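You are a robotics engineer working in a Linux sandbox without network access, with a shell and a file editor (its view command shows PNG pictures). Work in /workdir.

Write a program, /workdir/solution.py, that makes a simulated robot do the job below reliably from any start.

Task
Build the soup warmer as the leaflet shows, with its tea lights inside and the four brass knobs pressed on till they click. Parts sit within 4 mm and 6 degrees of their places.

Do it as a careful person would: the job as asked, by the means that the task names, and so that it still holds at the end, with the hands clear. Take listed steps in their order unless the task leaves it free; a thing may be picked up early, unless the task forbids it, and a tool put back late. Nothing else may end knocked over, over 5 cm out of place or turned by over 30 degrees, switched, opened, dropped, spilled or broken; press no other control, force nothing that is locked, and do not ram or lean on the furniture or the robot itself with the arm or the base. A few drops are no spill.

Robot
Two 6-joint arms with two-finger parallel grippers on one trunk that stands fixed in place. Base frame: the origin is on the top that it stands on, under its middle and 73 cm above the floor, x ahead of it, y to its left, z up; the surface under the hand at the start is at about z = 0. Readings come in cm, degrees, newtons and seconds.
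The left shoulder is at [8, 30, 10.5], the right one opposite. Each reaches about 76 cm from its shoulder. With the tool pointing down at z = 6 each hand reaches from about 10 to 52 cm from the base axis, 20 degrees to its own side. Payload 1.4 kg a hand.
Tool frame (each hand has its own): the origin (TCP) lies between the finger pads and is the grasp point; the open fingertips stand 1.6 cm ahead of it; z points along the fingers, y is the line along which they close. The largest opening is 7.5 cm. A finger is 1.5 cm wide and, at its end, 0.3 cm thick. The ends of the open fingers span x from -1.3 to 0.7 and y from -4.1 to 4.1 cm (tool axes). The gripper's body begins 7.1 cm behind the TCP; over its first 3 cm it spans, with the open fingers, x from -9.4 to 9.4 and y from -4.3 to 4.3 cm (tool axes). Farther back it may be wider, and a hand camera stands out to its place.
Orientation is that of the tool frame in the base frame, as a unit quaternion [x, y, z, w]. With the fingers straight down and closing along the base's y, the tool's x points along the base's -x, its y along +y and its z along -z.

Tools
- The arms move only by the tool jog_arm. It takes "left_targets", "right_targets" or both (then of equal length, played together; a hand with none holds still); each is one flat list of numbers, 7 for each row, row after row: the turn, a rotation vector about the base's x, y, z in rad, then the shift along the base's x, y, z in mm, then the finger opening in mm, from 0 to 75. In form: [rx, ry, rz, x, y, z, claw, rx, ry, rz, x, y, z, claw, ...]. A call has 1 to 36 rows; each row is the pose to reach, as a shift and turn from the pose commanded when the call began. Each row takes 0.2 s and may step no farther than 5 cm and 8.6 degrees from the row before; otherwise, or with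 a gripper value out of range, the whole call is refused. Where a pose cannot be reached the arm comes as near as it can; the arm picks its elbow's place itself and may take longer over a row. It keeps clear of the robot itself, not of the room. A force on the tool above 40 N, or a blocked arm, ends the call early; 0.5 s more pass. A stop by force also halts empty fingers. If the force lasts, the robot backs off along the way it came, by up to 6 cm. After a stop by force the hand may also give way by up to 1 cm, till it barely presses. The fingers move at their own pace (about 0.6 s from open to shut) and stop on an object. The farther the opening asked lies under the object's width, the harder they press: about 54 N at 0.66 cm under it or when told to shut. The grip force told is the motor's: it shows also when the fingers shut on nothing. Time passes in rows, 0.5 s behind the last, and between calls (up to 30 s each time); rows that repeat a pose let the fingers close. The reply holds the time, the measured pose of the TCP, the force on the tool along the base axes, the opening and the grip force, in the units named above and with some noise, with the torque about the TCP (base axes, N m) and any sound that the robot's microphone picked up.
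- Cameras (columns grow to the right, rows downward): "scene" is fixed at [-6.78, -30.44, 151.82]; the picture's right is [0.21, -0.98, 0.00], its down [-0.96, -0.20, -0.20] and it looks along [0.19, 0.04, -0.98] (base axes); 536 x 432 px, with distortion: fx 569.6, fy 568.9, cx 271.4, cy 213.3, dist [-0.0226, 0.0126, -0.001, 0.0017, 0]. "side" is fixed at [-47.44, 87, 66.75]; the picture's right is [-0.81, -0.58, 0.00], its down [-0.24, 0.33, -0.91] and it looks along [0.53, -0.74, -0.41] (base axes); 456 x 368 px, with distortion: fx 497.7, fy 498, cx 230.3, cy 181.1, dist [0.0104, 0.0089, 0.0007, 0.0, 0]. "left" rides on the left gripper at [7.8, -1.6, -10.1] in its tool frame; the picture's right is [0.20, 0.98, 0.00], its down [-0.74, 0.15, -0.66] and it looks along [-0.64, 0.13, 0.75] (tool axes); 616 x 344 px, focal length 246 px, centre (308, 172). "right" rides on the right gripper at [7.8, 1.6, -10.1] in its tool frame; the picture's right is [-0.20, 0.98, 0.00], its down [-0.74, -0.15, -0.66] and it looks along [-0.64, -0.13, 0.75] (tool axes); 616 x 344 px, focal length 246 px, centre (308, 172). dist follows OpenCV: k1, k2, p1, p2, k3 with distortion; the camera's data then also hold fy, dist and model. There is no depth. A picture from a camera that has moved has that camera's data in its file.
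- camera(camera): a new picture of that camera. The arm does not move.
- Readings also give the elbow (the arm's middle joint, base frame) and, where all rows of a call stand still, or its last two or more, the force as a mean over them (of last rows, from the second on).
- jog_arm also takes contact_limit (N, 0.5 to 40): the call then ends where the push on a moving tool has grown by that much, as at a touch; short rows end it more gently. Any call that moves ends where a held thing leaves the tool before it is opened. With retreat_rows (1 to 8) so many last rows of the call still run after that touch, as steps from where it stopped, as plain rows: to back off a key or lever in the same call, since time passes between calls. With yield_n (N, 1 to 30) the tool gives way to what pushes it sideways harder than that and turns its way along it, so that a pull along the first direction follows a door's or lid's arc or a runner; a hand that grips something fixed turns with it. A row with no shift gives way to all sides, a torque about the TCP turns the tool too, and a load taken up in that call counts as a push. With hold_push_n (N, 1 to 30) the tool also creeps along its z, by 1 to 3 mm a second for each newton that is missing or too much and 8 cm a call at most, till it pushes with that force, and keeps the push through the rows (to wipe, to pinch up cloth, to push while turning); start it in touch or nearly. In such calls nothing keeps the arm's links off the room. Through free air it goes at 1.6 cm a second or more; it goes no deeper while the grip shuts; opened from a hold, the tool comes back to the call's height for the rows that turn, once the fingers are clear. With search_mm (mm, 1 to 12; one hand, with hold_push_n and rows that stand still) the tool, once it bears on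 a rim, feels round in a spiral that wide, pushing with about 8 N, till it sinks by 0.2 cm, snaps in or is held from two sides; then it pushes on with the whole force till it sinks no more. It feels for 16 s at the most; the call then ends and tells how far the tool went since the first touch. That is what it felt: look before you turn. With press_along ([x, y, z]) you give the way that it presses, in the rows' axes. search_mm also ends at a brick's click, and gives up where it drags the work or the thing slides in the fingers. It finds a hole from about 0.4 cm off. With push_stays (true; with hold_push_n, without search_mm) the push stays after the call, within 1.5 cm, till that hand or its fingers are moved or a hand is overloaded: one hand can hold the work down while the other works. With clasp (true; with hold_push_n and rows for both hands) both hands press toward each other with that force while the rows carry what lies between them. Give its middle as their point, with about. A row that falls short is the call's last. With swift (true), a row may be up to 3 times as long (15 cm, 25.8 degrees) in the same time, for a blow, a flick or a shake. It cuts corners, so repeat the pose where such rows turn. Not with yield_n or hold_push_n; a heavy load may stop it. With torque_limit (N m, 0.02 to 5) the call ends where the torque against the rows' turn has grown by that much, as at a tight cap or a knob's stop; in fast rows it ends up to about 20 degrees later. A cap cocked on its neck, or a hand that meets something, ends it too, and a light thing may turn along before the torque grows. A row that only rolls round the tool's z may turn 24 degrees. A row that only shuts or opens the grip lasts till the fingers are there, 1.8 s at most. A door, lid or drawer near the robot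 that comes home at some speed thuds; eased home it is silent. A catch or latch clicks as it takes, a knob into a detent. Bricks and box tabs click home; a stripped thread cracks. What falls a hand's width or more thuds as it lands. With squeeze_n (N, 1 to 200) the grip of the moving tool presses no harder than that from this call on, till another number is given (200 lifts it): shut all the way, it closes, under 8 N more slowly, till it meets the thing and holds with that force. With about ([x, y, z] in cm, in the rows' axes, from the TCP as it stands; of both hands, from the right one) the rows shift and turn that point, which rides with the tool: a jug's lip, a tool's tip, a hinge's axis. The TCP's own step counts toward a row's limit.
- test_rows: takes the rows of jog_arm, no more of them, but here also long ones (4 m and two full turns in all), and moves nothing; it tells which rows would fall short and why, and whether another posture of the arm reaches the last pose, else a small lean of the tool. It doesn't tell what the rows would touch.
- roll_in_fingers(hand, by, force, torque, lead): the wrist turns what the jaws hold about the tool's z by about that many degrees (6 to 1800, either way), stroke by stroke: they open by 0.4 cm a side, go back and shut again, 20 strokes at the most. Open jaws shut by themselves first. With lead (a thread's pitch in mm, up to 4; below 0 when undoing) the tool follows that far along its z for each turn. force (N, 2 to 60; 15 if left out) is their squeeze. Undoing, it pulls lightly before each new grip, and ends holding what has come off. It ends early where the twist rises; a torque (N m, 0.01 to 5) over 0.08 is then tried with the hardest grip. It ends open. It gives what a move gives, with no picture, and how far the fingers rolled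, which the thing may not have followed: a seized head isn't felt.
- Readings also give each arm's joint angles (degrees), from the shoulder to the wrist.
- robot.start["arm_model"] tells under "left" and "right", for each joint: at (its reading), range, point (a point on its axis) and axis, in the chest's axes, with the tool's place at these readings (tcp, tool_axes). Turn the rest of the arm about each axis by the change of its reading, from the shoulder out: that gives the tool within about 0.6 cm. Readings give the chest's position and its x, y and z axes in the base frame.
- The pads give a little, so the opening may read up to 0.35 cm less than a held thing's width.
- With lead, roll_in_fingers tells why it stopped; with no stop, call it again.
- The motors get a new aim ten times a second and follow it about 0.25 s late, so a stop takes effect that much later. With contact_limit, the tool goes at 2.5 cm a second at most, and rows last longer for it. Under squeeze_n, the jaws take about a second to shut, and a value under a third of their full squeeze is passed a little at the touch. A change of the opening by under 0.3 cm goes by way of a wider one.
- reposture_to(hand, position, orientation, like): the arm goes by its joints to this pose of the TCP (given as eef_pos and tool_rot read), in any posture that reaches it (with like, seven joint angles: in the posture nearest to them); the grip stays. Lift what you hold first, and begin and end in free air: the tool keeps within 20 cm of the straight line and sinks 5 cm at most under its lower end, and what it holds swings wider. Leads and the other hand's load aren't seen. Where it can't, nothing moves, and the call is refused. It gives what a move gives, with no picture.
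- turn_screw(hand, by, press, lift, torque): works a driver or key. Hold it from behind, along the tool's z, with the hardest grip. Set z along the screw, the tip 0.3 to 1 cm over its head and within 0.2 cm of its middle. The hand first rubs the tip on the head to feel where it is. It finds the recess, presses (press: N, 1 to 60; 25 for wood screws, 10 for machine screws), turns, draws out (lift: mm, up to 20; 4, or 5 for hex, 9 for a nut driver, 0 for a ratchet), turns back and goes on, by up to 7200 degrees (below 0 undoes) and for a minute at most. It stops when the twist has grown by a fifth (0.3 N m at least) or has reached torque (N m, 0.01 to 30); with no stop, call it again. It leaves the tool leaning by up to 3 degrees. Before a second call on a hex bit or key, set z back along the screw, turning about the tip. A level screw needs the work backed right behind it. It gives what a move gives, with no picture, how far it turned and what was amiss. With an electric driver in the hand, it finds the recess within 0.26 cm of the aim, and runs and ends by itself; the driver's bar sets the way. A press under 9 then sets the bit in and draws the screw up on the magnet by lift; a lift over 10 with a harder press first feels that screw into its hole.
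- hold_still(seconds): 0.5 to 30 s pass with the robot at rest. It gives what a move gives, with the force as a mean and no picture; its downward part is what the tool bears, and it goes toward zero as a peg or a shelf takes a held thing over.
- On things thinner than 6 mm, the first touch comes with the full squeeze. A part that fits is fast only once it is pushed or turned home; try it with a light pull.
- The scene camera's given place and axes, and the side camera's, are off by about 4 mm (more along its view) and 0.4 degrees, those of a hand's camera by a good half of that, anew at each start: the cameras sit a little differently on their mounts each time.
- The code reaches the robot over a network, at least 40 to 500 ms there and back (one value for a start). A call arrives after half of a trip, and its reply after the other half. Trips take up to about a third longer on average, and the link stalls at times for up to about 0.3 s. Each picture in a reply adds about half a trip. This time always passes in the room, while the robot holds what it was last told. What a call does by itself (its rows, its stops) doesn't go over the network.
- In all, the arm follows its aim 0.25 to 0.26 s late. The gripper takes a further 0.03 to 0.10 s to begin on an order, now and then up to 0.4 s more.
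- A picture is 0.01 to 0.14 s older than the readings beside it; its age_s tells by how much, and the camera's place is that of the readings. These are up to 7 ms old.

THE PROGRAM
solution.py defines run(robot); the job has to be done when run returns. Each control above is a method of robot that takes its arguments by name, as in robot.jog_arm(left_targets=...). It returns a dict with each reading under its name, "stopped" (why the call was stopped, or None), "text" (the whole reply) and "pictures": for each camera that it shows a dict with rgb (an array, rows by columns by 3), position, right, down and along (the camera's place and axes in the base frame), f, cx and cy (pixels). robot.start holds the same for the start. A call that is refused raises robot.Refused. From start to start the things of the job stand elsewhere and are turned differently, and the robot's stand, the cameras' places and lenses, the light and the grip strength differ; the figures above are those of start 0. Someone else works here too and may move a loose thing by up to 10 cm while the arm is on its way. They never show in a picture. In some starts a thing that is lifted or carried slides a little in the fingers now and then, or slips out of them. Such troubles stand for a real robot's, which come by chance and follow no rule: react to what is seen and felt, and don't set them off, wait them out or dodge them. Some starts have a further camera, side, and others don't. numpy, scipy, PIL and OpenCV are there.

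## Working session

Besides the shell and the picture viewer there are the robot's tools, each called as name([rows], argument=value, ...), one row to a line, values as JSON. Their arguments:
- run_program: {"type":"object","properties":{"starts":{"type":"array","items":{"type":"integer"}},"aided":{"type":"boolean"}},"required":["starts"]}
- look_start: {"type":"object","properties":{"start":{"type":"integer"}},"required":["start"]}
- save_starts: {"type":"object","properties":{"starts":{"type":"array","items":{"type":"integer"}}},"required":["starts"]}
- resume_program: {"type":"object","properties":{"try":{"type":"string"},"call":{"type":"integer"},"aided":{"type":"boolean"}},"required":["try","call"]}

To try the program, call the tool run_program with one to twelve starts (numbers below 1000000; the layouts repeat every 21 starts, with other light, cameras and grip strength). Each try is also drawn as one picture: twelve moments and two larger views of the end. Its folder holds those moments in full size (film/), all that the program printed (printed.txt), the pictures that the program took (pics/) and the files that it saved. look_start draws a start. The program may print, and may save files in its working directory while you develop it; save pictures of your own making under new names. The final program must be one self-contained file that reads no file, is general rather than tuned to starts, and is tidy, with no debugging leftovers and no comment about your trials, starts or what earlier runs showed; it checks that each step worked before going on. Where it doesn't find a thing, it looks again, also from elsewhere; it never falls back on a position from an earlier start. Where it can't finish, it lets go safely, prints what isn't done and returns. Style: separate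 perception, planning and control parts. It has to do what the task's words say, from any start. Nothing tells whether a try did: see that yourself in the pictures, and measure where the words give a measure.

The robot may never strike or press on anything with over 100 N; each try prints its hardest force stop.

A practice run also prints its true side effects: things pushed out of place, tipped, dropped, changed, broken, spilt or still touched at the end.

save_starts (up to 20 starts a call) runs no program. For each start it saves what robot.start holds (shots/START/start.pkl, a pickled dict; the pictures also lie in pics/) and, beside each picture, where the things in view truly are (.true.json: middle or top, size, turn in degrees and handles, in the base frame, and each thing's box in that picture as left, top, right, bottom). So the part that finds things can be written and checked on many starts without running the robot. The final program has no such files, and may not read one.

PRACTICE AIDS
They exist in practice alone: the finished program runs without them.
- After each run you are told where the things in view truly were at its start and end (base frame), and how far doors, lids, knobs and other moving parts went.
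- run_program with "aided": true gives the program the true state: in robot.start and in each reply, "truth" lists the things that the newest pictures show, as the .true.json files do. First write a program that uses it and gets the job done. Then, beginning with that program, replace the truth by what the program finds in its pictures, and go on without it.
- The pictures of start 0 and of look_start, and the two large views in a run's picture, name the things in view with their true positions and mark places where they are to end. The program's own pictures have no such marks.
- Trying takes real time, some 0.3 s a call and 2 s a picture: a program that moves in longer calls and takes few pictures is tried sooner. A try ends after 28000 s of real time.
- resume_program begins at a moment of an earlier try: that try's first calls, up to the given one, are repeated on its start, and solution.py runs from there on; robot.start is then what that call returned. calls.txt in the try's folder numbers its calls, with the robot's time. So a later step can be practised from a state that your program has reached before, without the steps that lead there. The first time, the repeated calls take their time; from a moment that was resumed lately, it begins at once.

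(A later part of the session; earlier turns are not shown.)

View /workdir/v/a.png

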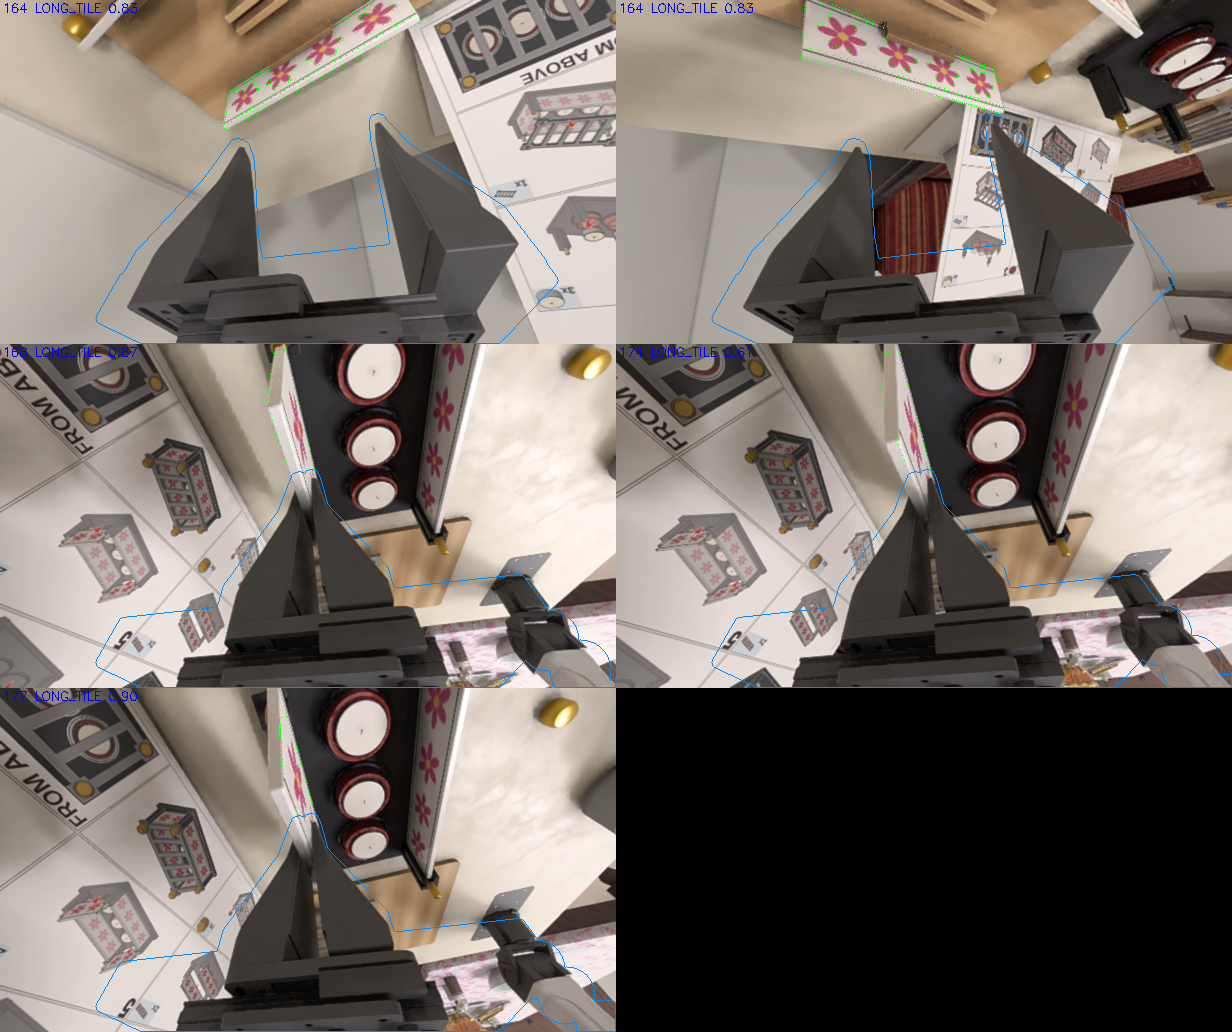

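```bash
cd /workdir && ./mk.sh && wc -l src/* && cat mk.sh && cat src/10_geometry.py src/20_shapes.py src/25_parts.py
```

```text
  136 src/10_geometry.py
  135 src/20_shapes.py
  164 src/25_parts.py
  145 src/30_views.py
  252 src/40_survey.py
  227 src/50_kinematics.py
  297 src/60_planning.py
  130 src/70_control.py
  475 src/80_job.py
 1961 total
#!/bin/bash
cd /workdir; cat src/*.py > solution.py; [ "$1" = final ] || cat devlayer.py $1 >> solution.py; python3 -m py_compile solution.py && python3 -m pyflakes solution.py 2>/dev/null | head
"""Builds the soup warmer: cups, tea lights, tiles, grate and knobs, in the leaflet's order."""

import copy
import itertools
import math
import re
from collections import namedtuple
from dataclasses import dataclass

import cv2
import numpy as np
from scipy.linalg import block_diag
from scipy.sparse.csgraph import dijkstra
from scipy.spatial.transform import Rotation

# =====================================================================================
# GEOMETRY: poses are 4 x 4 matrices, lengths are cm, angles are radians
# =====================================================================================

DEG = math.pi / 180
UP = np.array([0.0, 0.0, 1.0])
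HANDS = ("left", "right")
CORNERS = list(itertools.product((-1, 1), repeat=2))


def other_hand(hand):
    return HANDS[hand == "left"]


def turn(vector):
    """Rotation matrix of a rotation vector."""
    return cv2.Rodrigues(np.asarray(vector, float))[0]


def turn_vector(rotation):
    """Rotation vector of a rotation matrix."""
    r = rotation
    axis = np.array([r[2, 1] - r[1, 2], r[0, 2] - r[2, 0], r[1, 0] - r[0, 1]]) / 2
    sine, cosine = math.sqrt(axis @ axis), (r[0, 0] + r[1, 1] + r[2, 2] - 1) / 2
    if cosine < -0.99:
        return Rotation.from_matrix(r).as_rotvec()
    return axis * (math.atan2(sine, cosine) / sine) if sine > 1e-9 else axis


def pose(place=(0, 0, 0), rotation=None, yaw=None):
    out = np.eye(4)
    out[:3, 3] = place
    if rotation is not None:
        out[:3, :3] = rotation
    if yaw is not None:
        out[:3, :3] = turn([0, 0, yaw]) @ out[:3, :3]
    return out


def inverse(frame):
    return pose(-frame[:3, :3].T @ frame[:3, 3], frame[:3, :3].T)


def carry(frame, points):
    """Points given in a frame, expressed in that frame's parent."""
    return np.asarray(points) @ frame[:3, :3].T + frame[:3, 3]


def nudged(frame, step):
    """The frame shifted by step[:3] and turned by step[3:] about its origin, in its parent's axes."""
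    return pose(frame[:3, 3] + step[:3], turn(step[3:]) @ frame[:3, :3])


def shifted(frame, shift):
    return pose(frame[:3, 3] + shift, frame[:3, :3])


def gap(start, end):
    """The step for which nudged(start, step) is end."""
    return np.r_[end[:3, 3] - start[:3, 3], turn_vector(end[:3, :3] @ start[:3, :3].T)]


def norm(vector):
    return float(np.linalg.norm(vector))


def apart(one, other):
    """Distance between two frames as seen from above."""
    return norm(one[:2, 3] - other[:2, 3])


def unit(vectors):
    vectors = np.asarray(vectors, float)
    return vectors / np.maximum(np.linalg.norm(vectors, axis=-1, keepdims=True), 1e-9)


def wrap(angle, period=2 * math.pi):
    return (angle + period / 2) % period - period / 2


def yaw_of(frame):
    return math.atan2(frame[1, 0], frame[0, 0])


def angle_between(a, b):
    return math.acos(max(-1.0, min(1.0, float(np.dot(a, b)))))


def tilt_of(frame):
    """Angle between a frame's z and the vertical."""
    return angle_between(frame[:3, 2], UP)


def pointed(frame, axis):
    """The frame turned about its origin, by the shortest way, until its z lies along axis."""
    pivot = np.cross(frame[:3, 2], axis)
    pivot = unit(pivot) if norm(pivot) > 1e-6 else frame[:3, 0]
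    return nudged(frame, np.r_[0, 0, 0, pivot * angle_between(frame[:3, 2], axis)])


def axis_turns(axis, angles):
    """A stack of rotations about the x (0), y (1) or z (2) axis."""
    a, b = (axis + 1) % 3, (axis + 2) % 3
    out = np.zeros((len(angles), 3, 3))
    out[:, axis, axis] = 1
    out[:, a, a] = out[:, b, b] = np.cos(angles)
    out[:, b, a], out[:, a, b] = np.sin(angles), -np.sin(angles)
    return out


def tool_rotation(heading, pitch):
    """Fingers down, camera looking along heading, fingertips swung that way by pitch."""
    return turn([0, 0, heading]) @ turn([0, -pitch, 0]) @ np.diag([-1.0, 1.0, -1.0])


def circle(count):
    """Unit vectors evenly spread round the z axis."""
    angles = np.arange(count) * 2 * math.pi / count
    return np.c_[np.cos(angles), np.sin(angles), np.zeros(count)]


Mark = namedtuple("Mark", "points outward facing look")   # an outline drawn on a face


def rim(radius, z, side, look, x=0, y=0):
    """A circle on a face that points up (side 1) or down."""
    radial = circle(max(16, round(radius * 42)))
    return Mark(radial * radius + (x, y, z), radial, side * UP, look)


class Shape:
    """A rigid thing made of boxes (low, high, look) and upright drums (x, y, radius, low, high, look).

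    A look names the colour cue by which a solid or a mark stands out from what lies round it.
    """

    def __init__(self, boxes=(), drums=(), marks=(), spacing=0.3):
        boxes = [(np.minimum(a, b), np.maximum(a, b), look) for a, b, look in boxes]
        self.drums, self.marks, self.spacing = list(drums), list(marks), spacing
        self.lows, self.highs = (np.array([box[i] for box in boxes], float).reshape(-1, 3) for i in (0, 1))
        self.looks = np.array([solid[-1] for solid in boxes + self.drums])
        parts = [edge for box in boxes for edge in self._box_edges(*box)]
        for x, y, radius, low, high, look in self.drums:
            parts += [self._circle(x, y, radius, z, side, look) for z, side in ((low, -1), (high, 1))]
        self.creases = [np.concatenate(column) for column in zip(*parts)]
        self.low, self.high = self.creases[0].min(0), self.creases[0].max(0)
        self.radius = np.linalg.norm(self.creases[0], axis=1).max()

    def _box_edges(self, low, high, look):
        for along, a, b in ((0, 1, 2), (1, 2, 0), (2, 0, 1)):
            count = max(2, round((high[along] - low[along]) / self.spacing))
            for side_a, side_b in CORNERS:
                points, tangents, face_a, face_b = np.zeros((4, count, 3))
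                points[:, along], tangents[:, along] = np.linspace(low[along], high[along], 2 * count + 1)[1::2], 1
                points[:, a], face_a[:, a] = (high if side_a > 0 else low)[a], side_a
                points[:, b], face_b[:, b] = (high if side_b > 0 else low)[b], side_b
                yield points, tangents, face_a, face_b, np.full(count, look, "U8")

    def _circle(self, x, y, radius, z, side, look):
        radial = circle(max(16, round(2 * math.pi * radius / self.spacing)))
        return (radial * radius + (x, y, z), np.cross(UP, radial), radial, np.tile(side * UP, (len(radial), 1)),
                np.full(len(radial), look, "U8"))

    def distance(self, points):
        """Distance of points from the surface, below zero inside."""
        least = np.full(len(points), np.inf)
        outside = [np.maximum(low - points, points - high) for low, high in zip(self.lows, self.highs)]
        for x, y, radius, low, high, _ in self.drums:
            outside.append(np.c_[np.hypot(points[:, 0] - x, points[:, 1] - y) - radius,
                                 np.maximum(low - points[:, 2], points[:, 2] - high)])
        for beyond in outside:
            worst, beyond = beyond.max(1), np.maximum(beyond, 0)
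            least = np.minimum(least, np.where(worst < 0, worst, np.sqrt(np.einsum("ij,ij->i", beyond, beyond))))
        return least

    def spans(self, eye, rays):
        """For each ray and solid, where along the ray it enters and leaves (enters > leaves on a miss)."""
        rays = np.where(np.abs(rays) < 1e-9, 1e-9, rays)
        enters, leaves = -np.inf, np.inf
        for i in range(3):
            a, b = ((ends[:, i] - eye[i]) / rays[:, i:i + 1] for ends in (self.lows, self.highs))
            enters, leaves = np.maximum(enters, np.minimum(a, b)), np.minimum(leaves, np.maximum(a, b))
        enters, leaves, flat = [enters], [leaves], (rays[:, :2] ** 2).sum(1)
        for x, y, radius, low, high, _ in self.drums:
            offset = np.array([x, y]) - eye[:2]
            middle = rays[:, :2] @ offset / flat
            square = middle ** 2 - (offset @ offset - radius ** 2) / flat
            half = np.where(square > 0, np.sqrt(np.abs(square)), -1e9)
            a, b = (low - eye[2]) / rays[:, 2], (high - eye[2]) / rays[:, 2]
            enters.append(np.maximum(middle - half, np.minimum(a, b))[:, None])
            leaves.append(np.minimum(middle + half, np.maximum(a, b))[:, None])
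        return np.hstack(enters), np.hstack(leaves)

    def hides(self, eye, points, slack=0.08):
        """Which points cannot be seen from eye because of this shape."""
        rays = points - eye
        enters, leaves = self.spans(eye, rays)
        limit = 1 - slack / np.linalg.norm(rays, axis=1, keepdims=True)
        return ((enters < leaves) & (enters > 0) & (enters < limit)).any(1)

    def silhouette(self, eye, pixel_angle):
        points, tangents, face_a, face_b, looks = self.creases
        keep = (((eye - points) * face_a).sum(1) > 0) != (((eye - points) * face_b).sum(1) > 0)
        parts = [(points[keep], tangents[keep], (face_a + face_b)[keep], looks[keep])]
        for x, y, radius, low, high, look in self.drums:
            distance = math.hypot(eye[0] - x, eye[1] - y)
            for side in (-1, 1) if distance > 1.5 * radius else ():
                angle = math.atan2(eye[1] - y, eye[0] - x) + side * math.acos(radius / distance)
                radial = np.array([math.cos(angle), math.sin(angle), 0])
                heights = np.linspace(low, high, max(7, round((high - low) / self.spacing)))[1:-1, None]
                parts.append((radial * radius + (x, y, 0) + heights * UP, np.tile(UP, (len(heights), 1)),
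                              np.tile(radial, (len(heights), 1)), np.full(len(heights), look, "U8")))
        points, tangents, outward, looks = (np.concatenate(column) for column in zip(*parts))
        across = unit(np.cross(tangents, points - eye))
        across *= np.sign((across * outward).sum(1, keepdims=True))
        beside = points + across * 2 * pixel_angle * np.linalg.norm(points - eye, axis=1, keepdims=True)
        enters, leaves = self.spans(eye, beside - eye)
        alike = (looks[:, None] == self.looks[None]) | (enters < 0.98)
        keep = ~((enters < leaves) & (leaves > 0) & alike).any(1) & (looks != "")
        keep[keep] = ~self.hides(eye, points[keep])
        return points[keep], tangents[keep], across[keep], looks[keep]

    def outline(self, eye, pixel_angle):
        """Points on the edges seen from eye, with their tangents, outward directions and looks."""
        parts = [self.silhouette(eye, pixel_angle)]
        for points, outward, facing, look in self.marks:
            if unit(eye - points.mean(0)) @ facing > 0.2:
                parts.append((points, np.cross(facing, outward), outward, np.full(len(points), look, "U8")))
        return [np.concatenate(column) for column in zip(*parts)]


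class Lathe(Shape):
    """A convex thing turned about its z axis, given as rings (radius, z)."""

    def __init__(self, rings, look, marks, spacing=0.15):
        radii, heights = np.transpose(rings)
        super().__init__((), [(0, 0, radii.max(), heights.min(), heights.max(), look)], marks, spacing)
        self.skin = np.vstack([circle(72) * radius + z * UP for radius, z in rings])

    def silhouette(self, eye, pixel_angle):
        seen = carry(inverse(pointed(pose(eye), unit(-eye))), self.skin)
        flat = seen[:, :2] / seen[:, 2:]
        hull = cv2.convexHull((flat * 1000).astype(np.float32), returnPoints=False)[:, 0]
        hull = np.r_[hull, hull[0]]
        run = np.r_[0, np.cumsum(np.linalg.norm(np.diff(flat[hull], axis=0), axis=1))]
        count = round(run[-1] * norm(eye) / self.spacing) if self.looks[0] else 0
        marks = np.arange(count) * run[-1] / max(count, 1)
        points = np.transpose([np.interp(marks, run, column) for column in self.skin[hull].T])
        tangents = unit(np.diff(self.skin[hull], axis=0))[np.searchsorted(run, marks, "right") - 1]
        return points, tangents, unit(points), np.full(count, self.looks[0], "U8")


def block(half, centre=(0, 0, 0), look=""):
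    return np.subtract(centre, half), np.add(centre, half), look


# =====================================================================================
# THE KIT AND ITS SURROUNDINGS: a part's frame lies at its middle, the base's on the table
# =====================================================================================

PIN_X, PIN_Y, CUP_XS = 10.0, 5.5, (0, -6, 6)
PLATE_TOP, POST_TOP, PIN_TOP, BOARD_TOP = 1.8, 7.8, 9.6, 0.9


def base_shape(grooved):
    boxes = [((-11.43, -6.93, 0.77 if grooved else 0), (11.43, 6.93, 1.66), "dark")]
    walls = [(-.4, .86, -.4, .86), (-.86, -.4, .35, .86), (-.86, -.4, -.86, -.35), (.35, .86, -.86, -.4),
             (-.86, -.35, -.86, -.4)] if grooved else [(-.86, .86, -.86, .86)]
    for (sx, sy), (x0, x1, y0, y1) in itertools.product(CORNERS, walls):
        boxes.append(((sx * (PIN_X + x0), sy * (PIN_Y + y0), 1.66), (sx * (PIN_X + x1), sy * (PIN_Y + y1), POST_TOP), "dark"))
    pins = [(sx * PIN_X, sy * PIN_Y, 0.39, POST_TOP, 9.51, "brass") for sx, sy in CORNERS]
    return Shape(boxes, pins if grooved else pins + [(x, 0, 2.9, 1.66, 2.25, "") for x in CUP_XS])


def grate_shape():
    boxes = [block((1.3, 1.3, 0.3), (sx * PIN_X, sy * PIN_Y, 0), "iron") for sx, sy in CORNERS]
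    boxes += [block((8.7, 0.6, 0.3), (0, y, 0), "iron") for y in (-PIN_Y, PIN_Y)]
    boxes += [block((0.6, 4.2, 0.3), (x, 0, 0), "iron") for x in (-PIN_X, PIN_X)]
    boxes += [block((0.55, 4.9, 0.3), (x, 0, 0), "iron") for x in (-6, -2, 2, 6)]
    return Shape(boxes, marks=[rim(0.5, 0.3, 1, "any", sx * PIN_X, sy * PIN_Y) for sx, sy in CORNERS])


def tile_shape(half, flowers):
    """A white slab with two stripes and a row of six-petalled flowers on either face."""
    tips = circle(12)[[10, 11, 0, 1, 2]]
    petals, normals = (np.vstack([carry(pose(yaw=i * 60 * DEG), part) for i in range(6)])[:, [0, 2, 1]]
                       for part in (tips * (0.82, 0.39, 0) + (1, 0, 0), unit(tips * (0.39, 0.82, 0))))
    line, marks = np.outer(np.arange(0.5 - half, half, 0.5), (1, 0, 0)), []
    for face in np.array([(0, -1, 0), (0, 1, 0)]):
        marks += [Mark(petals + face / 4 + (x, 0, 0), normals, face, "red") for x in flowers]
        marks += [Mark(line + face / 4 + UP * (2.37 * level + 0.09 * edge), np.tile(edge * UP, (len(line), 1)), face, "dark")
                  for level, edge in CORNERS]
    return Shape([block((half, 0.25, 2.8), look="white")], marks=marks, spacing=0.25)


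BASE, BASE_HULL, GRATE = base_shape(True), base_shape(False), grate_shape()
CUP = Lathe([(2.4, -0.85), (2.4, 0.85)], "", [rim(2.4, 0.85, 1, "glaze"), rim(2.05, 0.85, 1, "dark")])
LIGHT = Lathe([(1.9, -0.75), (1.9, 0.75)], "", [rim(1.9, 0.75, 1, "iron")])
KNOB = Lathe([(1.04, -0.82), (1.08, 0.33), (0.88, 0.82)], "brass",
             [rim(0.45, -0.82, -1, "dark"), rim(1.04, -0.82, -1, "any"), rim(0.88, 0.82, 1, "any")], 0.12)
LONG_TILE, SHORT_TILE = tile_shape(9.5, (-6.87, -2.29, 2.29, 6.87)), tile_shape(5.0, (-2.22, 2.22))
RACK_PLACES = [(0, 5.4, 9.5), (0, 0, 9.5), (-6.8, -5.8, 5.0), (6.8, -5.8, 5.0)]
RACK = Shape([block((half, 0.25, 2.8), (x, y, 0), "white") for x, y, half in RACK_PLACES], spacing=0.6)
CLIPS = Shape([block((3.5, 0.9, 0.8), (x, y, -2.0)) for x, y, _ in RACK_PLACES], spacing=9)
BOARD = Shape([((-14, -14, 0), (14, 14, BOARD_TOP), "wood")], spacing=0.7)
LEAFLET = Shape([((0, -21, 0), (0.1, 21, 29.7), "white")], spacing=1.0)
LEAFLET_LEAN = turn([0, 30 * DEG, 0])
TRUNK = Shape(drums=[(0, 0, 4.9, 0, 4.5, ""), (0, 0, 3.9, 4.5, 10, "")], spacing=9)
POLE = Shape(drums=[(0, 0, 2.6, 0, 60, ""), (2.2, 0, 8.5, 52, 66, "")], spacing=9)
POLE_FRAME = pose((0, 0, 8), turn([0, -15 * DEG, 0]))
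TABLE_LOW, TABLE_HIGH = np.array([-42, -64]), np.array([38, 58])   # from the middle between the boards
KEEP_OUT = Shape([((-90, -99, 0), (90, TABLE_LOW[1], 99), ""), ((-90, TABLE_HIGH[1] + 9, 0), (90, 120, 18), "")], spacing=99)
ARM_FOOT = Shape([((-3.9, -10.6, 0), (4.1, 10.6, 1.0), "")], [(0, 0, 4.0, 0, 7, "")], spacing=9)


def grips(pinches, depth, pitches):
    """Tool poses in a part's frame that put a point of it between the pads, depth ahead of the TCP."""
    return np.array([pose(pinch, tool_rotation(0, pitch * DEG)) @ pose((-0.2, 0, -depth))
                     for pinch in pinches for pitch in pitches])


@dataclass(eq=False)
class Kind:
    """A sort of part: where it belongs on the base, and how it is held and put there."""

    name: str
    shape: Shape
    seats: list
    grips: np.ndarray
    width: float      # between the pads
    opening: float    # of the fingers as they come down round it
    squeeze: float    # newtons
    entry: float      # height over its seat at which it first meets what receives it
    drop: float = 0   # height over its seat at which it is let go

    @property
    def round(self):
        return isinstance(self.shape, Lathe)

    @property
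    def spins(self):
        """The turns about its upright axis that leave it looking the same."""
        count = 24 if self.round else 2
        return np.array([pose(yaw=2 * math.pi * i / count) for i in range(count)])


PITCHES, ANY_PITCHES = range(-25, 46, 5), range(-60, 61, 5)
CUPS = Kind("cup", CUP, [pose((x, 0, PLATE_TOP + 0.85)) for x in CUP_XS],
            grips([(0, 0, 0.55)], 1.0, ANY_PITCHES), 4.8, 6.8, 30, 0.45)
LIGHTS = Kind("tea light", LIGHT, [pose((x, 0, PLATE_TOP + 1.15)) for x in CUP_XS],
              grips([(0, 0, 0.5)], 1.1, ANY_PITCHES), 3.8, 5.8, 25, 1.3, 0.8)
LONG_TILES = Kind("long tile", LONG_TILE, [pose((0, y, PLATE_TOP + 2.8)) for y in (-PIN_Y, PIN_Y)],
                  grips([(-3.8, 0, 1.5), (-5.2, 0, 1.5)], 0.5, PITCHES), 0.5, 2.2, 200, POST_TOP - PLATE_TOP)
SHORT_TILES = Kind("short tile", SHORT_TILE, [pose((x, 0, PLATE_TOP + 2.8), yaw=90 * DEG) for x in (-PIN_X, PIN_X)],
                   grips([(0, 0, 1.5), (-1.5, 0, 1.5)], 0.5, PITCHES), 0.5, 2.2, 200, POST_TOP - PLATE_TOP)
GRATES = Kind("grate", GRATE, [pose((0, 0, POST_TOP + 0.3))],
              pose(yaw=90 * DEG) @ grips([(0, 0, 0)], 0.7, PITCHES), 5.1, 6.8, 200, PIN_TOP - POST_TOP)
KNOBS = Kind("knob", KNOB, [pose((sx * PIN_X, sy * PIN_Y, POST_TOP + 1.55)) for sx, sy in CORNERS],
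             grips([(0, 0, 0.25), (0, 0, 0.55)], 0.95, ANY_PITCHES), 2.16, 3.8, 200, 1.1)
TURNING_GRIPS = grips([(0, 0, 0.2), (0, 0, -0.2)], 1.1, range(-180, 180, 5))
BUILD_ORDER = [CUPS, LIGHTS, LONG_TILES, SHORT_TILES, GRATES, KNOBS]


@dataclass(eq=False)
class Thing:
    """A part as last seen."""

    kind: Kind
    frame: np.ndarray
    examined: str = ""   # the hand whose camera has fitted its pose from close by
    lift: float = 0      # how much higher than its frame it seemed to that hand


class World:
    """What is known to be on the table. Solids are pairs (shape, frame)."""

    def __init__(self, feet):
        self.base, self.middle, self.boards, self.fixtures, self.loose, self.seated = None, None, [], [], [], {}
        self.body = [(TRUNK, pose()), (POLE, POLE_FRAME)] + [(ARM_FOOT, pose(foot)) for foot in feet]

    def seat(self, kind, index):
        """Where a part belongs; a tea light follows its cup."""
        seat = kind.seats[index].copy()
        if kind is LIGHTS:
            seat[:2, 3] = self.seated[CUPS, index][:2, 3]
        return self.base @ seat

    def empty_seats(self, kind):
        return [index for index in range(len(kind.seats)) if (kind, index) not in self.seated]

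    def of_kind(self, kind):
        return [thing for thing in self.loose if thing.kind is kind]

    def built(self):
        return [(kind.shape, self.base @ frame) for (kind, _), frame in self.seated.items()]

    def parts(self, without=None):
        return self.built() + [(thing.kind.shape, thing.frame) for thing in self.loose if thing is not without]

    def furnishings(self, without=None):
        return self.fixtures + self.parts(without) + [(BASE_HULL, self.base)]

    def hiders(self, without=None):
        return self.body + self.furnishings(without)

    def obstacles(self, without=None):
        return self.furnishings(without) + [(BOARD, frame) for frame in self.boards] + [(KEEP_OUT, pose(self.middle))]

    def on_table(self, points, border):
        local = (points - self.middle)[..., :2]
        return ((local > TABLE_LOW + border) & (local < TABLE_HIGH - border)).all(-1)

    def ground(self, points):
        """Height of the table, a board or the base's plate under points."""
        heights = np.zeros(np.shape(points)[:-1])
        for shape, frame, top in [(BOARD, frame, BOARD_TOP) for frame in self.boards] + [(BASE, self.base, PLATE_TOP)]:
            heights[(abs(carry(inverse(frame), points)[..., :2]) < shape.high[:2]).all(-1)] = top
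        return heights
```

```bash
cd /workdir && cat src/30_views.py src/40_survey.py
```

```text
# =====================================================================================
# PERCEPTION: pictures, and shapes fitted to the edges in them
# =====================================================================================

CUES = {
    "dark": lambda r, g, b: -np.log(np.maximum(np.maximum(r, g), b) + 15) / 2,
    "bright": lambda r, g, b: np.log(np.minimum(np.minimum(r, g), b) + 15),
    "grey": lambda r, g, b: 4 * (b - r) / (r + g + b + 30),
    "wood": lambda r, g, b: 2 * (r - b) / (r + g + b + 30),
    "brass": lambda r, g, b: 3 * (g - b) / (r + g + b + 30),
    "red": lambda r, g, b: 2 * (r - g) / (r + g + b + 30),
}
LOOKS = {"white": ("bright", "grey"), "iron": ("grey", "bright", "dark"), "any": ("dark", "bright"),
         "glaze": ("red", "dark", "bright")}

Fit = namedtuple("Fit", "frame support count doubt information")


def sample(image, pixels):
    pixels = pixels.astype(np.float32)
    return cv2.remap(image, pixels[..., 0], pixels[..., 1], cv2.INTER_CUBIC, borderMode=cv2.BORDER_REPLICATE)


def camera_pose(picture):
    axes = np.transpose([picture["right"], picture["down"], picture["along"]])
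    return pose(picture["position"], Rotation.from_matrix(axes).as_matrix())


class View:
    """A picture, the pose it was taken from, and a mask of the pixels that the robot covers."""

    def __init__(self, picture):
        self.colours = cv2.GaussianBlur(picture["rgb"].astype(np.float32), (0, 0), 0.6)
        self.frame = camera_pose(picture)
        self.focal = np.array([picture["f"], picture.get("fy", picture["f"])])
        self.centre = np.array([picture["cx"], picture["cy"]])
        self.distortion = picture.get("dist")
        self.covered = np.zeros(self.colours.shape[:2], np.uint8)
        self.cues = {}

    @property
    def eye(self):
        return self.frame[:3, 3]

    def cue(self, name):
        if name not in self.cues:
            self.cues[name] = CUES[name](*cv2.split(self.colours))
        return self.cues[name]

    def project(self, points):
        """Pixels of points; those behind the camera land far outside the picture."""
        local = (points - self.eye) @ self.frame[:3, :3]
        flat = np.where(local[..., 2:] > 1, local[..., :2] / np.maximum(local[..., 2:], 1), 9.0)
        if self.distortion is not None:
            k1, k2, p1, p2, k3 = self.distortion
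            x, y = flat[..., 0], flat[..., 1]
            r = np.minimum(x * x + y * y, 1.0)
            flat = flat * (1 + r * (k1 + r * (k2 + r * k3)))[..., None] + np.stack(
                [2 * p1 * x * y + p2 * (r + 2 * x * x), p1 * (r + 2 * y * y) + 2 * p2 * x * y], -1)
        return flat * self.focal + self.centre

    def cover(self, points, border):
        """Mask the convex hull of some points."""
        hull = cv2.convexHull(np.round(self.project(points)).astype(np.int32))
        cv2.fillConvexPoly(self.covered, hull, 1)
        cv2.polylines(self.covered, [hull], True, 1, 2 * border)

    def cover_balls(self, centres, radii):
        depths = (centres - self.eye) @ self.frame[:3, 2]
        for pixel, radius, depth in zip(np.round(self.project(centres)).astype(int).tolist(), radii, depths):
            if depth > 1.5 * radius:
                cv2.circle(self.covered, pixel, round(radius * self.focal[0] / depth), 1, -1)

    def sees(self, points, hiders=()):
        """Which points are in the picture, and behind neither the robot nor a hider (shape, frame)."""
        pixels = np.round(self.project(points)).astype(int)
        seen = ((pixels > 3) & (pixels < np.array(self.covered.shape[::-1]) - 4)).all(1)
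        seen[seen] = self.covered[pixels[seen, 1], pixels[seen, 0]] == 0
        for shape, frame in hiders:
            rays, middle = unit(points - self.eye), frame[:3, 3] - self.eye
            near = seen & (middle @ middle - (rays @ middle) ** 2 < shape.radius ** 2)
            if near.any():
                seen[near] = ~shape.hides(carry(inverse(frame), self.eye), carry(inverse(frame), points[near]))
        return seen

    def edges(self, shape, frame, reach, hiders):
        """Seeks the shape's edges within reach pixels of where the frame puts them.

        Gives for each edge point its pixels of travel per step of the frame, how far off
        the edge was found, and whether it was found at all.
        """
        points, tangents, outward, looks = shape.outline(carry(inverse(frame), self.eye), 1 / self.focal[0])
        points = carry(frame, points)
        keep = self.sees(points, hiders)
        if not keep.any():
            return np.zeros((0, 6)), np.zeros(0), np.zeros(0, bool)
        points, looks, pixels = points[keep], looks[keep], self.project(points[keep])
        travel = (self.project(points[:, None] + np.eye(3) * 1e-3) - pixels[:, None]) * 1e3
        along, out = (np.einsum("ni,nij->nj", way[keep] @ frame[:3, :3].T, travel) for way in (tangents, outward))
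        normals = unit(along[:, ::-1] * (-1, 1))
        normals *= np.sign((normals * out).sum(1, keepdims=True))
        steps = np.arange(-reach - 2, reach + 2.1, 0.5)
        lines = pixels[:, None] + steps[:, None] * normals[:, None]
        colours = sample(self.colours, lines)
        sharpness = np.linalg.norm(colours[:, 5:-3] - colours[:, 3:-5], axis=2)
        contrast = np.zeros_like(sharpness)
        for look in set(looks):
            chosen = looks == look
            values = [sample(self.cue(name), lines[chosen]) for name in LOOKS.get(look, [look])]
            contrast[chosen] = np.max([value[:, 1:-7] - value[:, 7:-1] for value in values], axis=0)
        before, here, after = sharpness[:, :-2], sharpness[:, 1:-1], sharpness[:, 2:]
        merit = np.clip(contrast[:, 1:-1] / 0.25, 0, 1) * np.sqrt(here) * (here >= before) * (here >= after)
        merit *= 1 - 0.4 * (steps[5:-5] / reach) ** 2
        best = np.arange(len(merit)), merit.argmax(1)
        bend = before[best] - 2 * here[best] + after[best] - 1e-6
        offsets = steps[5:-5][best[1]] + 0.5 * np.clip((before[best] - after[best]) / (2 * bend), -0.5, 0.5)
        pull = np.einsum("nij,nj->ni", travel, normals)
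        found = (contrast[:, 1:-1][best] > 0.1) & (merit[best] > 1)
        return np.c_[pull, np.cross(points - frame[:3, 3], pull)], offsets, found


def fit(shape, guess, views, spread, reach, hiders=(), axes=None):
    """The shape's pose that best suits the views, each of several views being allowed a small shift of its own.

    Spread says how far off the guess may be along and about its own or the given axes (cm and degrees).
    """
    axes = (guess if axes is None else axes)[:3, :3]
    prior = block_diag(np.kron(np.eye(2), axes.T) / (np.array(spread) * (1, 1, 1, DEG, DEG, DEG))[:, None],
                       np.eye(3 * len(views)) / (0.12 if len(views) > 1 else 0.001))
    frame, shifts = guess, np.zeros((len(views), 3))
    for reach in [r for r in (30, 20, 12, 8, 5, 3, 2, 2) if r <= reach]:
        slopes, offsets, found = zip(*(view.edges(shape, shifted(frame, shift), reach, hiders) for view, shift in zip(views, shifts)))
        slopes = np.hstack([np.vstack(slopes), block_diag(*(part[:, :3] for part in slopes))])
        offsets, found = np.concatenate(offsets), np.concatenate(found)
        drift, step = prior @ np.r_[gap(guess, frame), shifts.ravel()], np.zeros(len(prior))
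        for scale in np.geomspace(reach, max(0.4, reach / 5), 6):
            weighted = slopes.T * found / (1 + ((offsets - slopes @ step) / scale) ** 2)
            information = weighted @ slopes
            step = np.linalg.solve(information + prior.T @ prior, weighted @ offsets - prior.T @ drift)
        frame, shifts = nudged(frame, step[:6]), shifts + step[6:].reshape(-1, 3)
    support = np.sum(found / (1 + ((offsets - slopes @ step) / 0.7) ** 4)) / max(len(found), 1)
    doubt = math.sqrt(np.trace(np.linalg.inv(information + prior.T @ prior)[:3, :3]))
    return Fit(frame, support, len(found), doubt, information[:6, :6])


# =====================================================================================
# PERCEPTION: finding things on a map of the table that is laid out from the pictures
# =====================================================================================

CELL = 0.3
MAP = np.stack(np.meshgrid(np.arange(-6, 66, CELL), np.arange(-80, 80, CELL), [0.0], indexing="ij"), -1)[:, :, 0]

# What marks a round kind out: the weights of log red, green and blue in its cue, five radii from its core
# outward, the cue's fall across its edge, the unevenness that it may have, and its excess over the table.
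Sign = namedtuple("Sign", "weights radii fall unevenness excess least")
SIGNS = {CUPS: Sign((1, -1, 0), (1.2, 1.6, 2.0, 2.6, 3.2), 0.25, 2, 0.3, 0.55),
         LIGHTS: Sign((-2.5, 0, 3.5), (0.7, 1.1, 1.5, 1.9, 2.3), 0.15, 0.3, 0, 0.7),
         KNOBS: Sign((0, 1, -1), (0, 0.3, 0.6, 1.3, 1.8), 0.25, 2, 0.3, 0.7)}


def map_distances(place):
    return np.hypot(MAP[..., 0] - place[0], MAP[..., 1] - place[1])


def lay_flat(view, image, heights, hiders=()):
    """A map of an image of the view as if all things lay at these heights, and where on it the view can tell."""
    points = MAP + UP * np.asarray(heights)[..., None]
    steep = np.linalg.norm((points - view.eye)[..., :2], axis=-1) < 1.5 * (view.eye[2] - points[..., 2])
    seen = np.zeros(MAP.shape[:2], bool)
    seen[steep] = view.sees(points[steep], hiders)
    return sample(image, view.project(points)), seen


def mean_under(values, seen, stencil, share):
    """The mean of the seen values under a stencil at each cell; not-a-number where too few are seen."""
    stencil = stencil.astype(np.float32) / stencil.sum()
    total, weight = (cv2.filter2D(layer, -1, stencil, borderType=cv2.BORDER_CONSTANT) for layer in (values * seen, seen))
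    return total / np.where(weight > share, weight, np.nan)


def peaks(scores, least, spacing):
    """The cells at which the scores peak, the highest first."""
    scores, found = np.nan_to_num(scores, nan=-9), []
    while len(found) < 10 and scores.max() > least:
        found.append(np.unravel_index(scores.argmax(), scores.shape))
        scores[map_distances(MAP[found[-1]]) < spacing] = -9
    return found


def seek(views, shape, height, cue, yaws, band, spacing=15):
    """Poses at which the shape's cross-section at a height stands out from a band round it, the best first."""
    layers = [lay_flat(view, view.cue(cue), height) for view in views]
    seen = sum(layer[1].astype(np.float32) for layer in layers)
    values, seen = sum(layer[0] * layer[1] for layer in layers) / np.maximum(seen, 1), np.minimum(seen, 1)
    reach = math.ceil((shape.radius + band[1]) / CELL)
    points = np.mgrid[-reach:reach + 1, -reach:reach + 1, 0:1][..., 0].transpose(1, 2, 0) * CELL
    level = np.clip(0, shape.low[2] + 0.1, shape.high[2] - 0.1)
    scores = []
    for yaw in yaws:
        distances = shape.distance(carry(pose(UP * level, yaw=-yaw), points.reshape(-1, 3))).reshape(points.shape[:2])
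        inside, round_it = distances < CELL / 2, (distances > band[0]) & (distances < band[1])
        scores.append(np.nan_to_num(mean_under(values, seen, inside, 0.6) - mean_under(values, seen, round_it, 0.5), nan=-9))
    best, turns = np.max(scores, 0), np.argmax(scores, 0)
    return [pose(MAP[cell] + UP * (height - level), yaw=yaws[turns[cell]]) for cell in peaks(best, 0.05, spacing)]


def find(views, shape, guesses, hiders=()):
    """The level pose near one of the first guesses at which the shape's edges show best, or None."""
    fits = [fit(shape, guess, views, (1, 1, 0.01, 0.01, 0.01, 3), 5, hiders) for guess in guesses[:3]]
    fits = [found for found in fits if found.support > 0.55 and found.count > 120]
    return max(fits, key=lambda found: found.support).frame if fits else None


def spot_scores(logs, bare, sign):
    """How much each cell of a map of log colours looks like the middle of a round part.

    Bare marks the cells of the table itself. The score is not-a-number where too little is seen.
    """
    values, rays = logs @ np.float32(sign.weights), []
    for way in circle(12):
        core, inner, edge, beyond, outer = (
            cv2.warpAffine(values, np.c_[np.eye(2), -way[1::-1] * radius / CELL], values.shape[::-1], borderValue=np.nan)
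            for radius in sign.radii)
        fall = np.fmax(edge - outer, (inner + edge - beyond - outer) / 2)
        rays.append(np.clip(fall / sign.fall, -0.5, 1) - np.minimum(abs(core - inner) / sign.unevenness, 1))
    count = np.isfinite(rays).sum(0)
    scores = np.nansum(rays, 0) / np.sqrt(12 * np.where(count < 7, np.nan, count))
    if bare.sum() > 300:
        cores = mean_under(np.nan_to_num(values), np.float32(np.isfinite(values)), np.ones((5, 5)), 0.01)
        scores -= np.clip((np.median(values[bare]) + sign.excess - cores) / 0.3, 0, 1)
    return scores


class Chart:
    """Keeps the world's list of round parts up to date with every picture of the table.

    For each kind it holds the blend of all views' scores and the best score of a close view. Its
    urge says how much each cell is in need of a close view.
    """

    def __init__(self, world):
        self.world, self.rejected, self.lenience = world, [], 0
        self.blends, self.bests = ({kind: np.full(MAP.shape[:2], np.nan) for kind in SIGNS} for _ in range(2))
        self.urge = np.ones(MAP.shape[:2])

    def add(self, view, trust):
        """Blends a view in; trust is its share against what was seen before."""
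        world, ground = self.world, self.world.ground(MAP)
        hiders = [solid for solid in world.hiders() if not isinstance(solid[0], Lathe)] + world.built()
        colours, seen = lay_flat(view, view.colours, ground + 1.5, hiders)
        seen &= world.on_table(MAP, 0.5)
        close = (map_distances(view.eye) < 1.2 * view.eye[2]) & (view.eye[2] < 45)
        self.urge *= np.where(cv2.blur(np.float32(seen), (13, 13)) < 0.6, 1, np.where(close, 0.1, 0.85))
        logs = np.where(seen[..., None], np.log(np.maximum(colours, 0) + 15), np.float32(np.nan))
        for kind, old in self.blends.items():
            if world.empty_seats(kind):
                new = np.where(world.on_table(MAP, 2), spot_scores(logs, seen & (ground == 0), SIGNS[kind]), np.nan)
                self.blends[kind] = np.where(np.isnan(old), new, np.where(np.isnan(new), old, old + trust * (new - old)))
                self.bests[kind] = np.fmax(self.bests[kind], np.where(close, new, np.nan))
        self.list_spots()

    def forget(self, thing):
        """Notes that a part is not at its place any more."""
        self.world.loose = [other for other in self.world.loose if other is not thing]
        if thing.kind.round:
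            distances = map_distances(thing.frame[:3, 3])
            self.blends[thing.kind][distances < 1.8] = self.bests[thing.kind][distances < 2.5] = 0
            self.list_spots()

    def reject(self, thing):
        """Notes that a spot turned out to hold no such part; the second time it is given up."""
        self.rejected.append(thing)
        self.forget(thing)

    def miss(self, place):
        """Notes that a part has gone from a place, so that the search for it begins there."""
        self.urge += 5 * np.exp(-(map_distances(place) / 13) ** 2)

    def blind_spot(self, near):
        """The place that is most in need of a close view, counting those near a point for more."""
        need = self.urge * self.world.on_table(MAP, 2) * np.exp(-map_distances(near) / 60)
        for shape, frame in self.world.hiders():
            under = map_distances(frame[:3, 3]) < shape.radius
            need[under] *= shape.distance(carry(inverse(frame), MAP[under] + UP * 1.5)) > 0.8
        place = MAP.reshape(-1, 3)[cv2.GaussianBlur(need, (0, 0), 4 / CELL).argmax()]
        self.urge[map_distances(place) < 7] *= 0.3
        return place

    def list_spots(self):
        """Lists the likeliest spots of each kind, as many as there are parts still to be found."""
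        world = self.world
        world.loose = [thing for thing in world.loose if thing.examined or not thing.kind.round]
        for kind, sign in SIGNS.items():
            for cell in peaks(np.fmax(self.blends[kind], 0.85 * self.bests[kind]), sign.least - self.lenience, 2.5):
                frame = resting(kind, MAP[cell], np.eye(3), world)
                room = min(shape.distance(carry(inverse(other), frame[None, :3, 3]))[0] for shape, other in world.hiders())
                misses = sum(thing.kind is kind and apart(frame, thing.frame) < 2.5 for thing in self.rejected)
                if room > 0.4 * kind.shape.high[0] and misses < 2 and len(world.of_kind(kind)) < len(world.empty_seats(kind)):
                    world.loose.append(Thing(kind, frame))


def resting(kind, place, attitude, world):
    """The pose of a round part that rests at a place on the table in some attitude."""
    height = world.ground(np.array([place]))[0] - (kind.shape.skin @ attitude[2]).min()
    return pose((place[0], place[1], height), attitude)


def fit_round(thing, views, world):
    """Fits a round part near where it was spotted, trying every way in which it can stand, lean or lie."""
    kind, hiders, place, fits = thing.kind, world.hiders(thing), thing.frame[:3, 3], []
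    at_a_step = np.ptp(world.ground(place + circle(12) * (kind.shape.high[0] + 1))) > 0
    for lean, ways in [(0, 1), (22, 6)] + [(180, 1), (90, 8), (158, 4)] * (kind is KNOBS):
        slack, handicap = 0.01 if ways == 1 else 12, 0 if lean % 90 == 0 else 0.04 if at_a_step else 0.15
        for way in circle(ways):
            guess = resting(kind, place, turn(way * lean * DEG), world)
            found = fit(kind.shape, guess, views, (0.7, 0.7, 0.5, slack, slack, 0.01), 20, hiders)
            fits.append((found.support - handicap, found))
    return max(fits, key=lambda pair: pair[0])[1]


def fit_level(thing, views, world):
    """Fits a tile or the grate, which rests level near where it was seen."""
    shape, hiders = thing.kind.shape, world.hiders(thing)
    rough = fit(shape, thing.frame, views, (1.5, 1.5, 0.01, 0.01, 0.01, 3), 20, hiders)
    return fit(shape, rough.frame, views, (0.3, 0.3, 0.3, 0.3, 0.3, 1), 5, hiders)


def levelled(frame, height):
    return pose((*frame[:2, 3], height), yaw=yaw_of(frame))


def find_base(views):
    """The base's pose as the views show it, or None."""
    guesses = seek(views, BASE_HULL, 1.3, "dark", np.arange(0, 180, 6) * DEG, (0.6, 2))
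    return find(views, BASE, [levelled(guess, 0) for guess in guesses])


def find_grate(views):
    return find(views, GRATE, seek(views, GRATE, 2.4, "grey", np.arange(0, 180, 3) * DEG, (0.5, 1.4)))


def find_stock(views, world):
    """Enters the grate, the rack of tiles, the boards under them and the leaflet; tells whether all were found."""
    grate = find_grate(views)
    rack = find(views, RACK, seek(views, RACK, 3.7, "grey", np.arange(-120, -59, 3) * DEG, (1.7, 2.5)))
    if grate is None or rack is None:
        return False
    world.loose.append(Thing(GRATES, grate))
    world.loose += [Thing(LONG_TILES if half > 7 else SHORT_TILES, rack @ pose((x, y, 0))) for x, y, half in RACK_PLACES]
    world.boards = [fit(BOARD, pose((frame[0, 3] - 6, frame[1, 3], 0)), views, (0.5, 0.5, 0.01, 0.01, 0.01, 1), 3).frame
                    for frame in (grate, rack)]
    world.middle = (world.boards[0][:3, 3] + world.boards[1][:3, 3]) / 2
    world.fixtures = [(CLIPS, rack), (LEAFLET, pose(world.middle + (15.5, 0, 0), LEAFLET_LEAN))]
    return True


def refit_board(board, views, world):
    found = fit(BOARD, board, views, (0.3, 0.3, 0.05, 0.01, 0.01, 0.3), 12, world.hiders())
    return levelled(found.frame, 0) if found.support > 0.5 and found.count > 25 else board


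def refit_base(view, world, part):
    """The base's pose as one close view shows it past a part (shape, frame), or None if the view belies it."""
    for spread, reach in ((0.3, 8), (1, 20)):
        found = fit(BASE, world.base, [view], np.array([1, 1, 0.7, 1, 1, 2]) * spread, reach, world.parts() + [part])
        if found.support > 0.45 or found.count < 20:
            if found.doubt < 0.12:
                world.base = levelled(found.frame, 0)
            return found.frame
    return None


def fit_held(shape, held, view, tool, world):
    """A held part's pose in the tool's frame, allowing that it may have slid or swung between the pads."""
    hiders = [(BASE, world.base)]
    found = fit(shape, tool @ held, [view], (0.12, 0.12, 0.12, 1, 2, 1), 5, hiders, tool)
    slid = fit(shape, tool @ held, [view], (0.6, 0.12, 0.6, 1, 8, 1), 20, hiders, tool)
    return inverse(tool) @ (slid if slid.support > found.support + 0.1 else found).frame


def shows_seated(view, world, kind, seat):
    """Whether a view shows a part of this kind at a seat, which is given in the base's frame."""
    base = refit_base(view, world, (kind.shape, world.base @ seat))
    if base is None:
        return False
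    found = fit(kind.shape, base @ seat, [view], (0.2, 0.2, 0.2, 3, 3, 0.01 if kind.round else 1), 8,
                [(BASE, base)] + [solid for solid in world.built() if not isinstance(solid[0], Lathe)])
    error = gap(base @ seat, found.frame)
    return found.support > 0.5 and found.count > (40 if kind.round else 120) and (
        norm(error[:3]) < 0.3 and norm(error[3:]) < 4.5 * DEG)


def highest_foot(kind, frame):
    """How high the higher end of a part is over its seat, given its pose in the seat's frame."""
    return carry(frame, [kind.shape.high * (x, y, 0) for x, y in CORNERS])[:, 2].max() if not kind.round else frame[2, 3]
```

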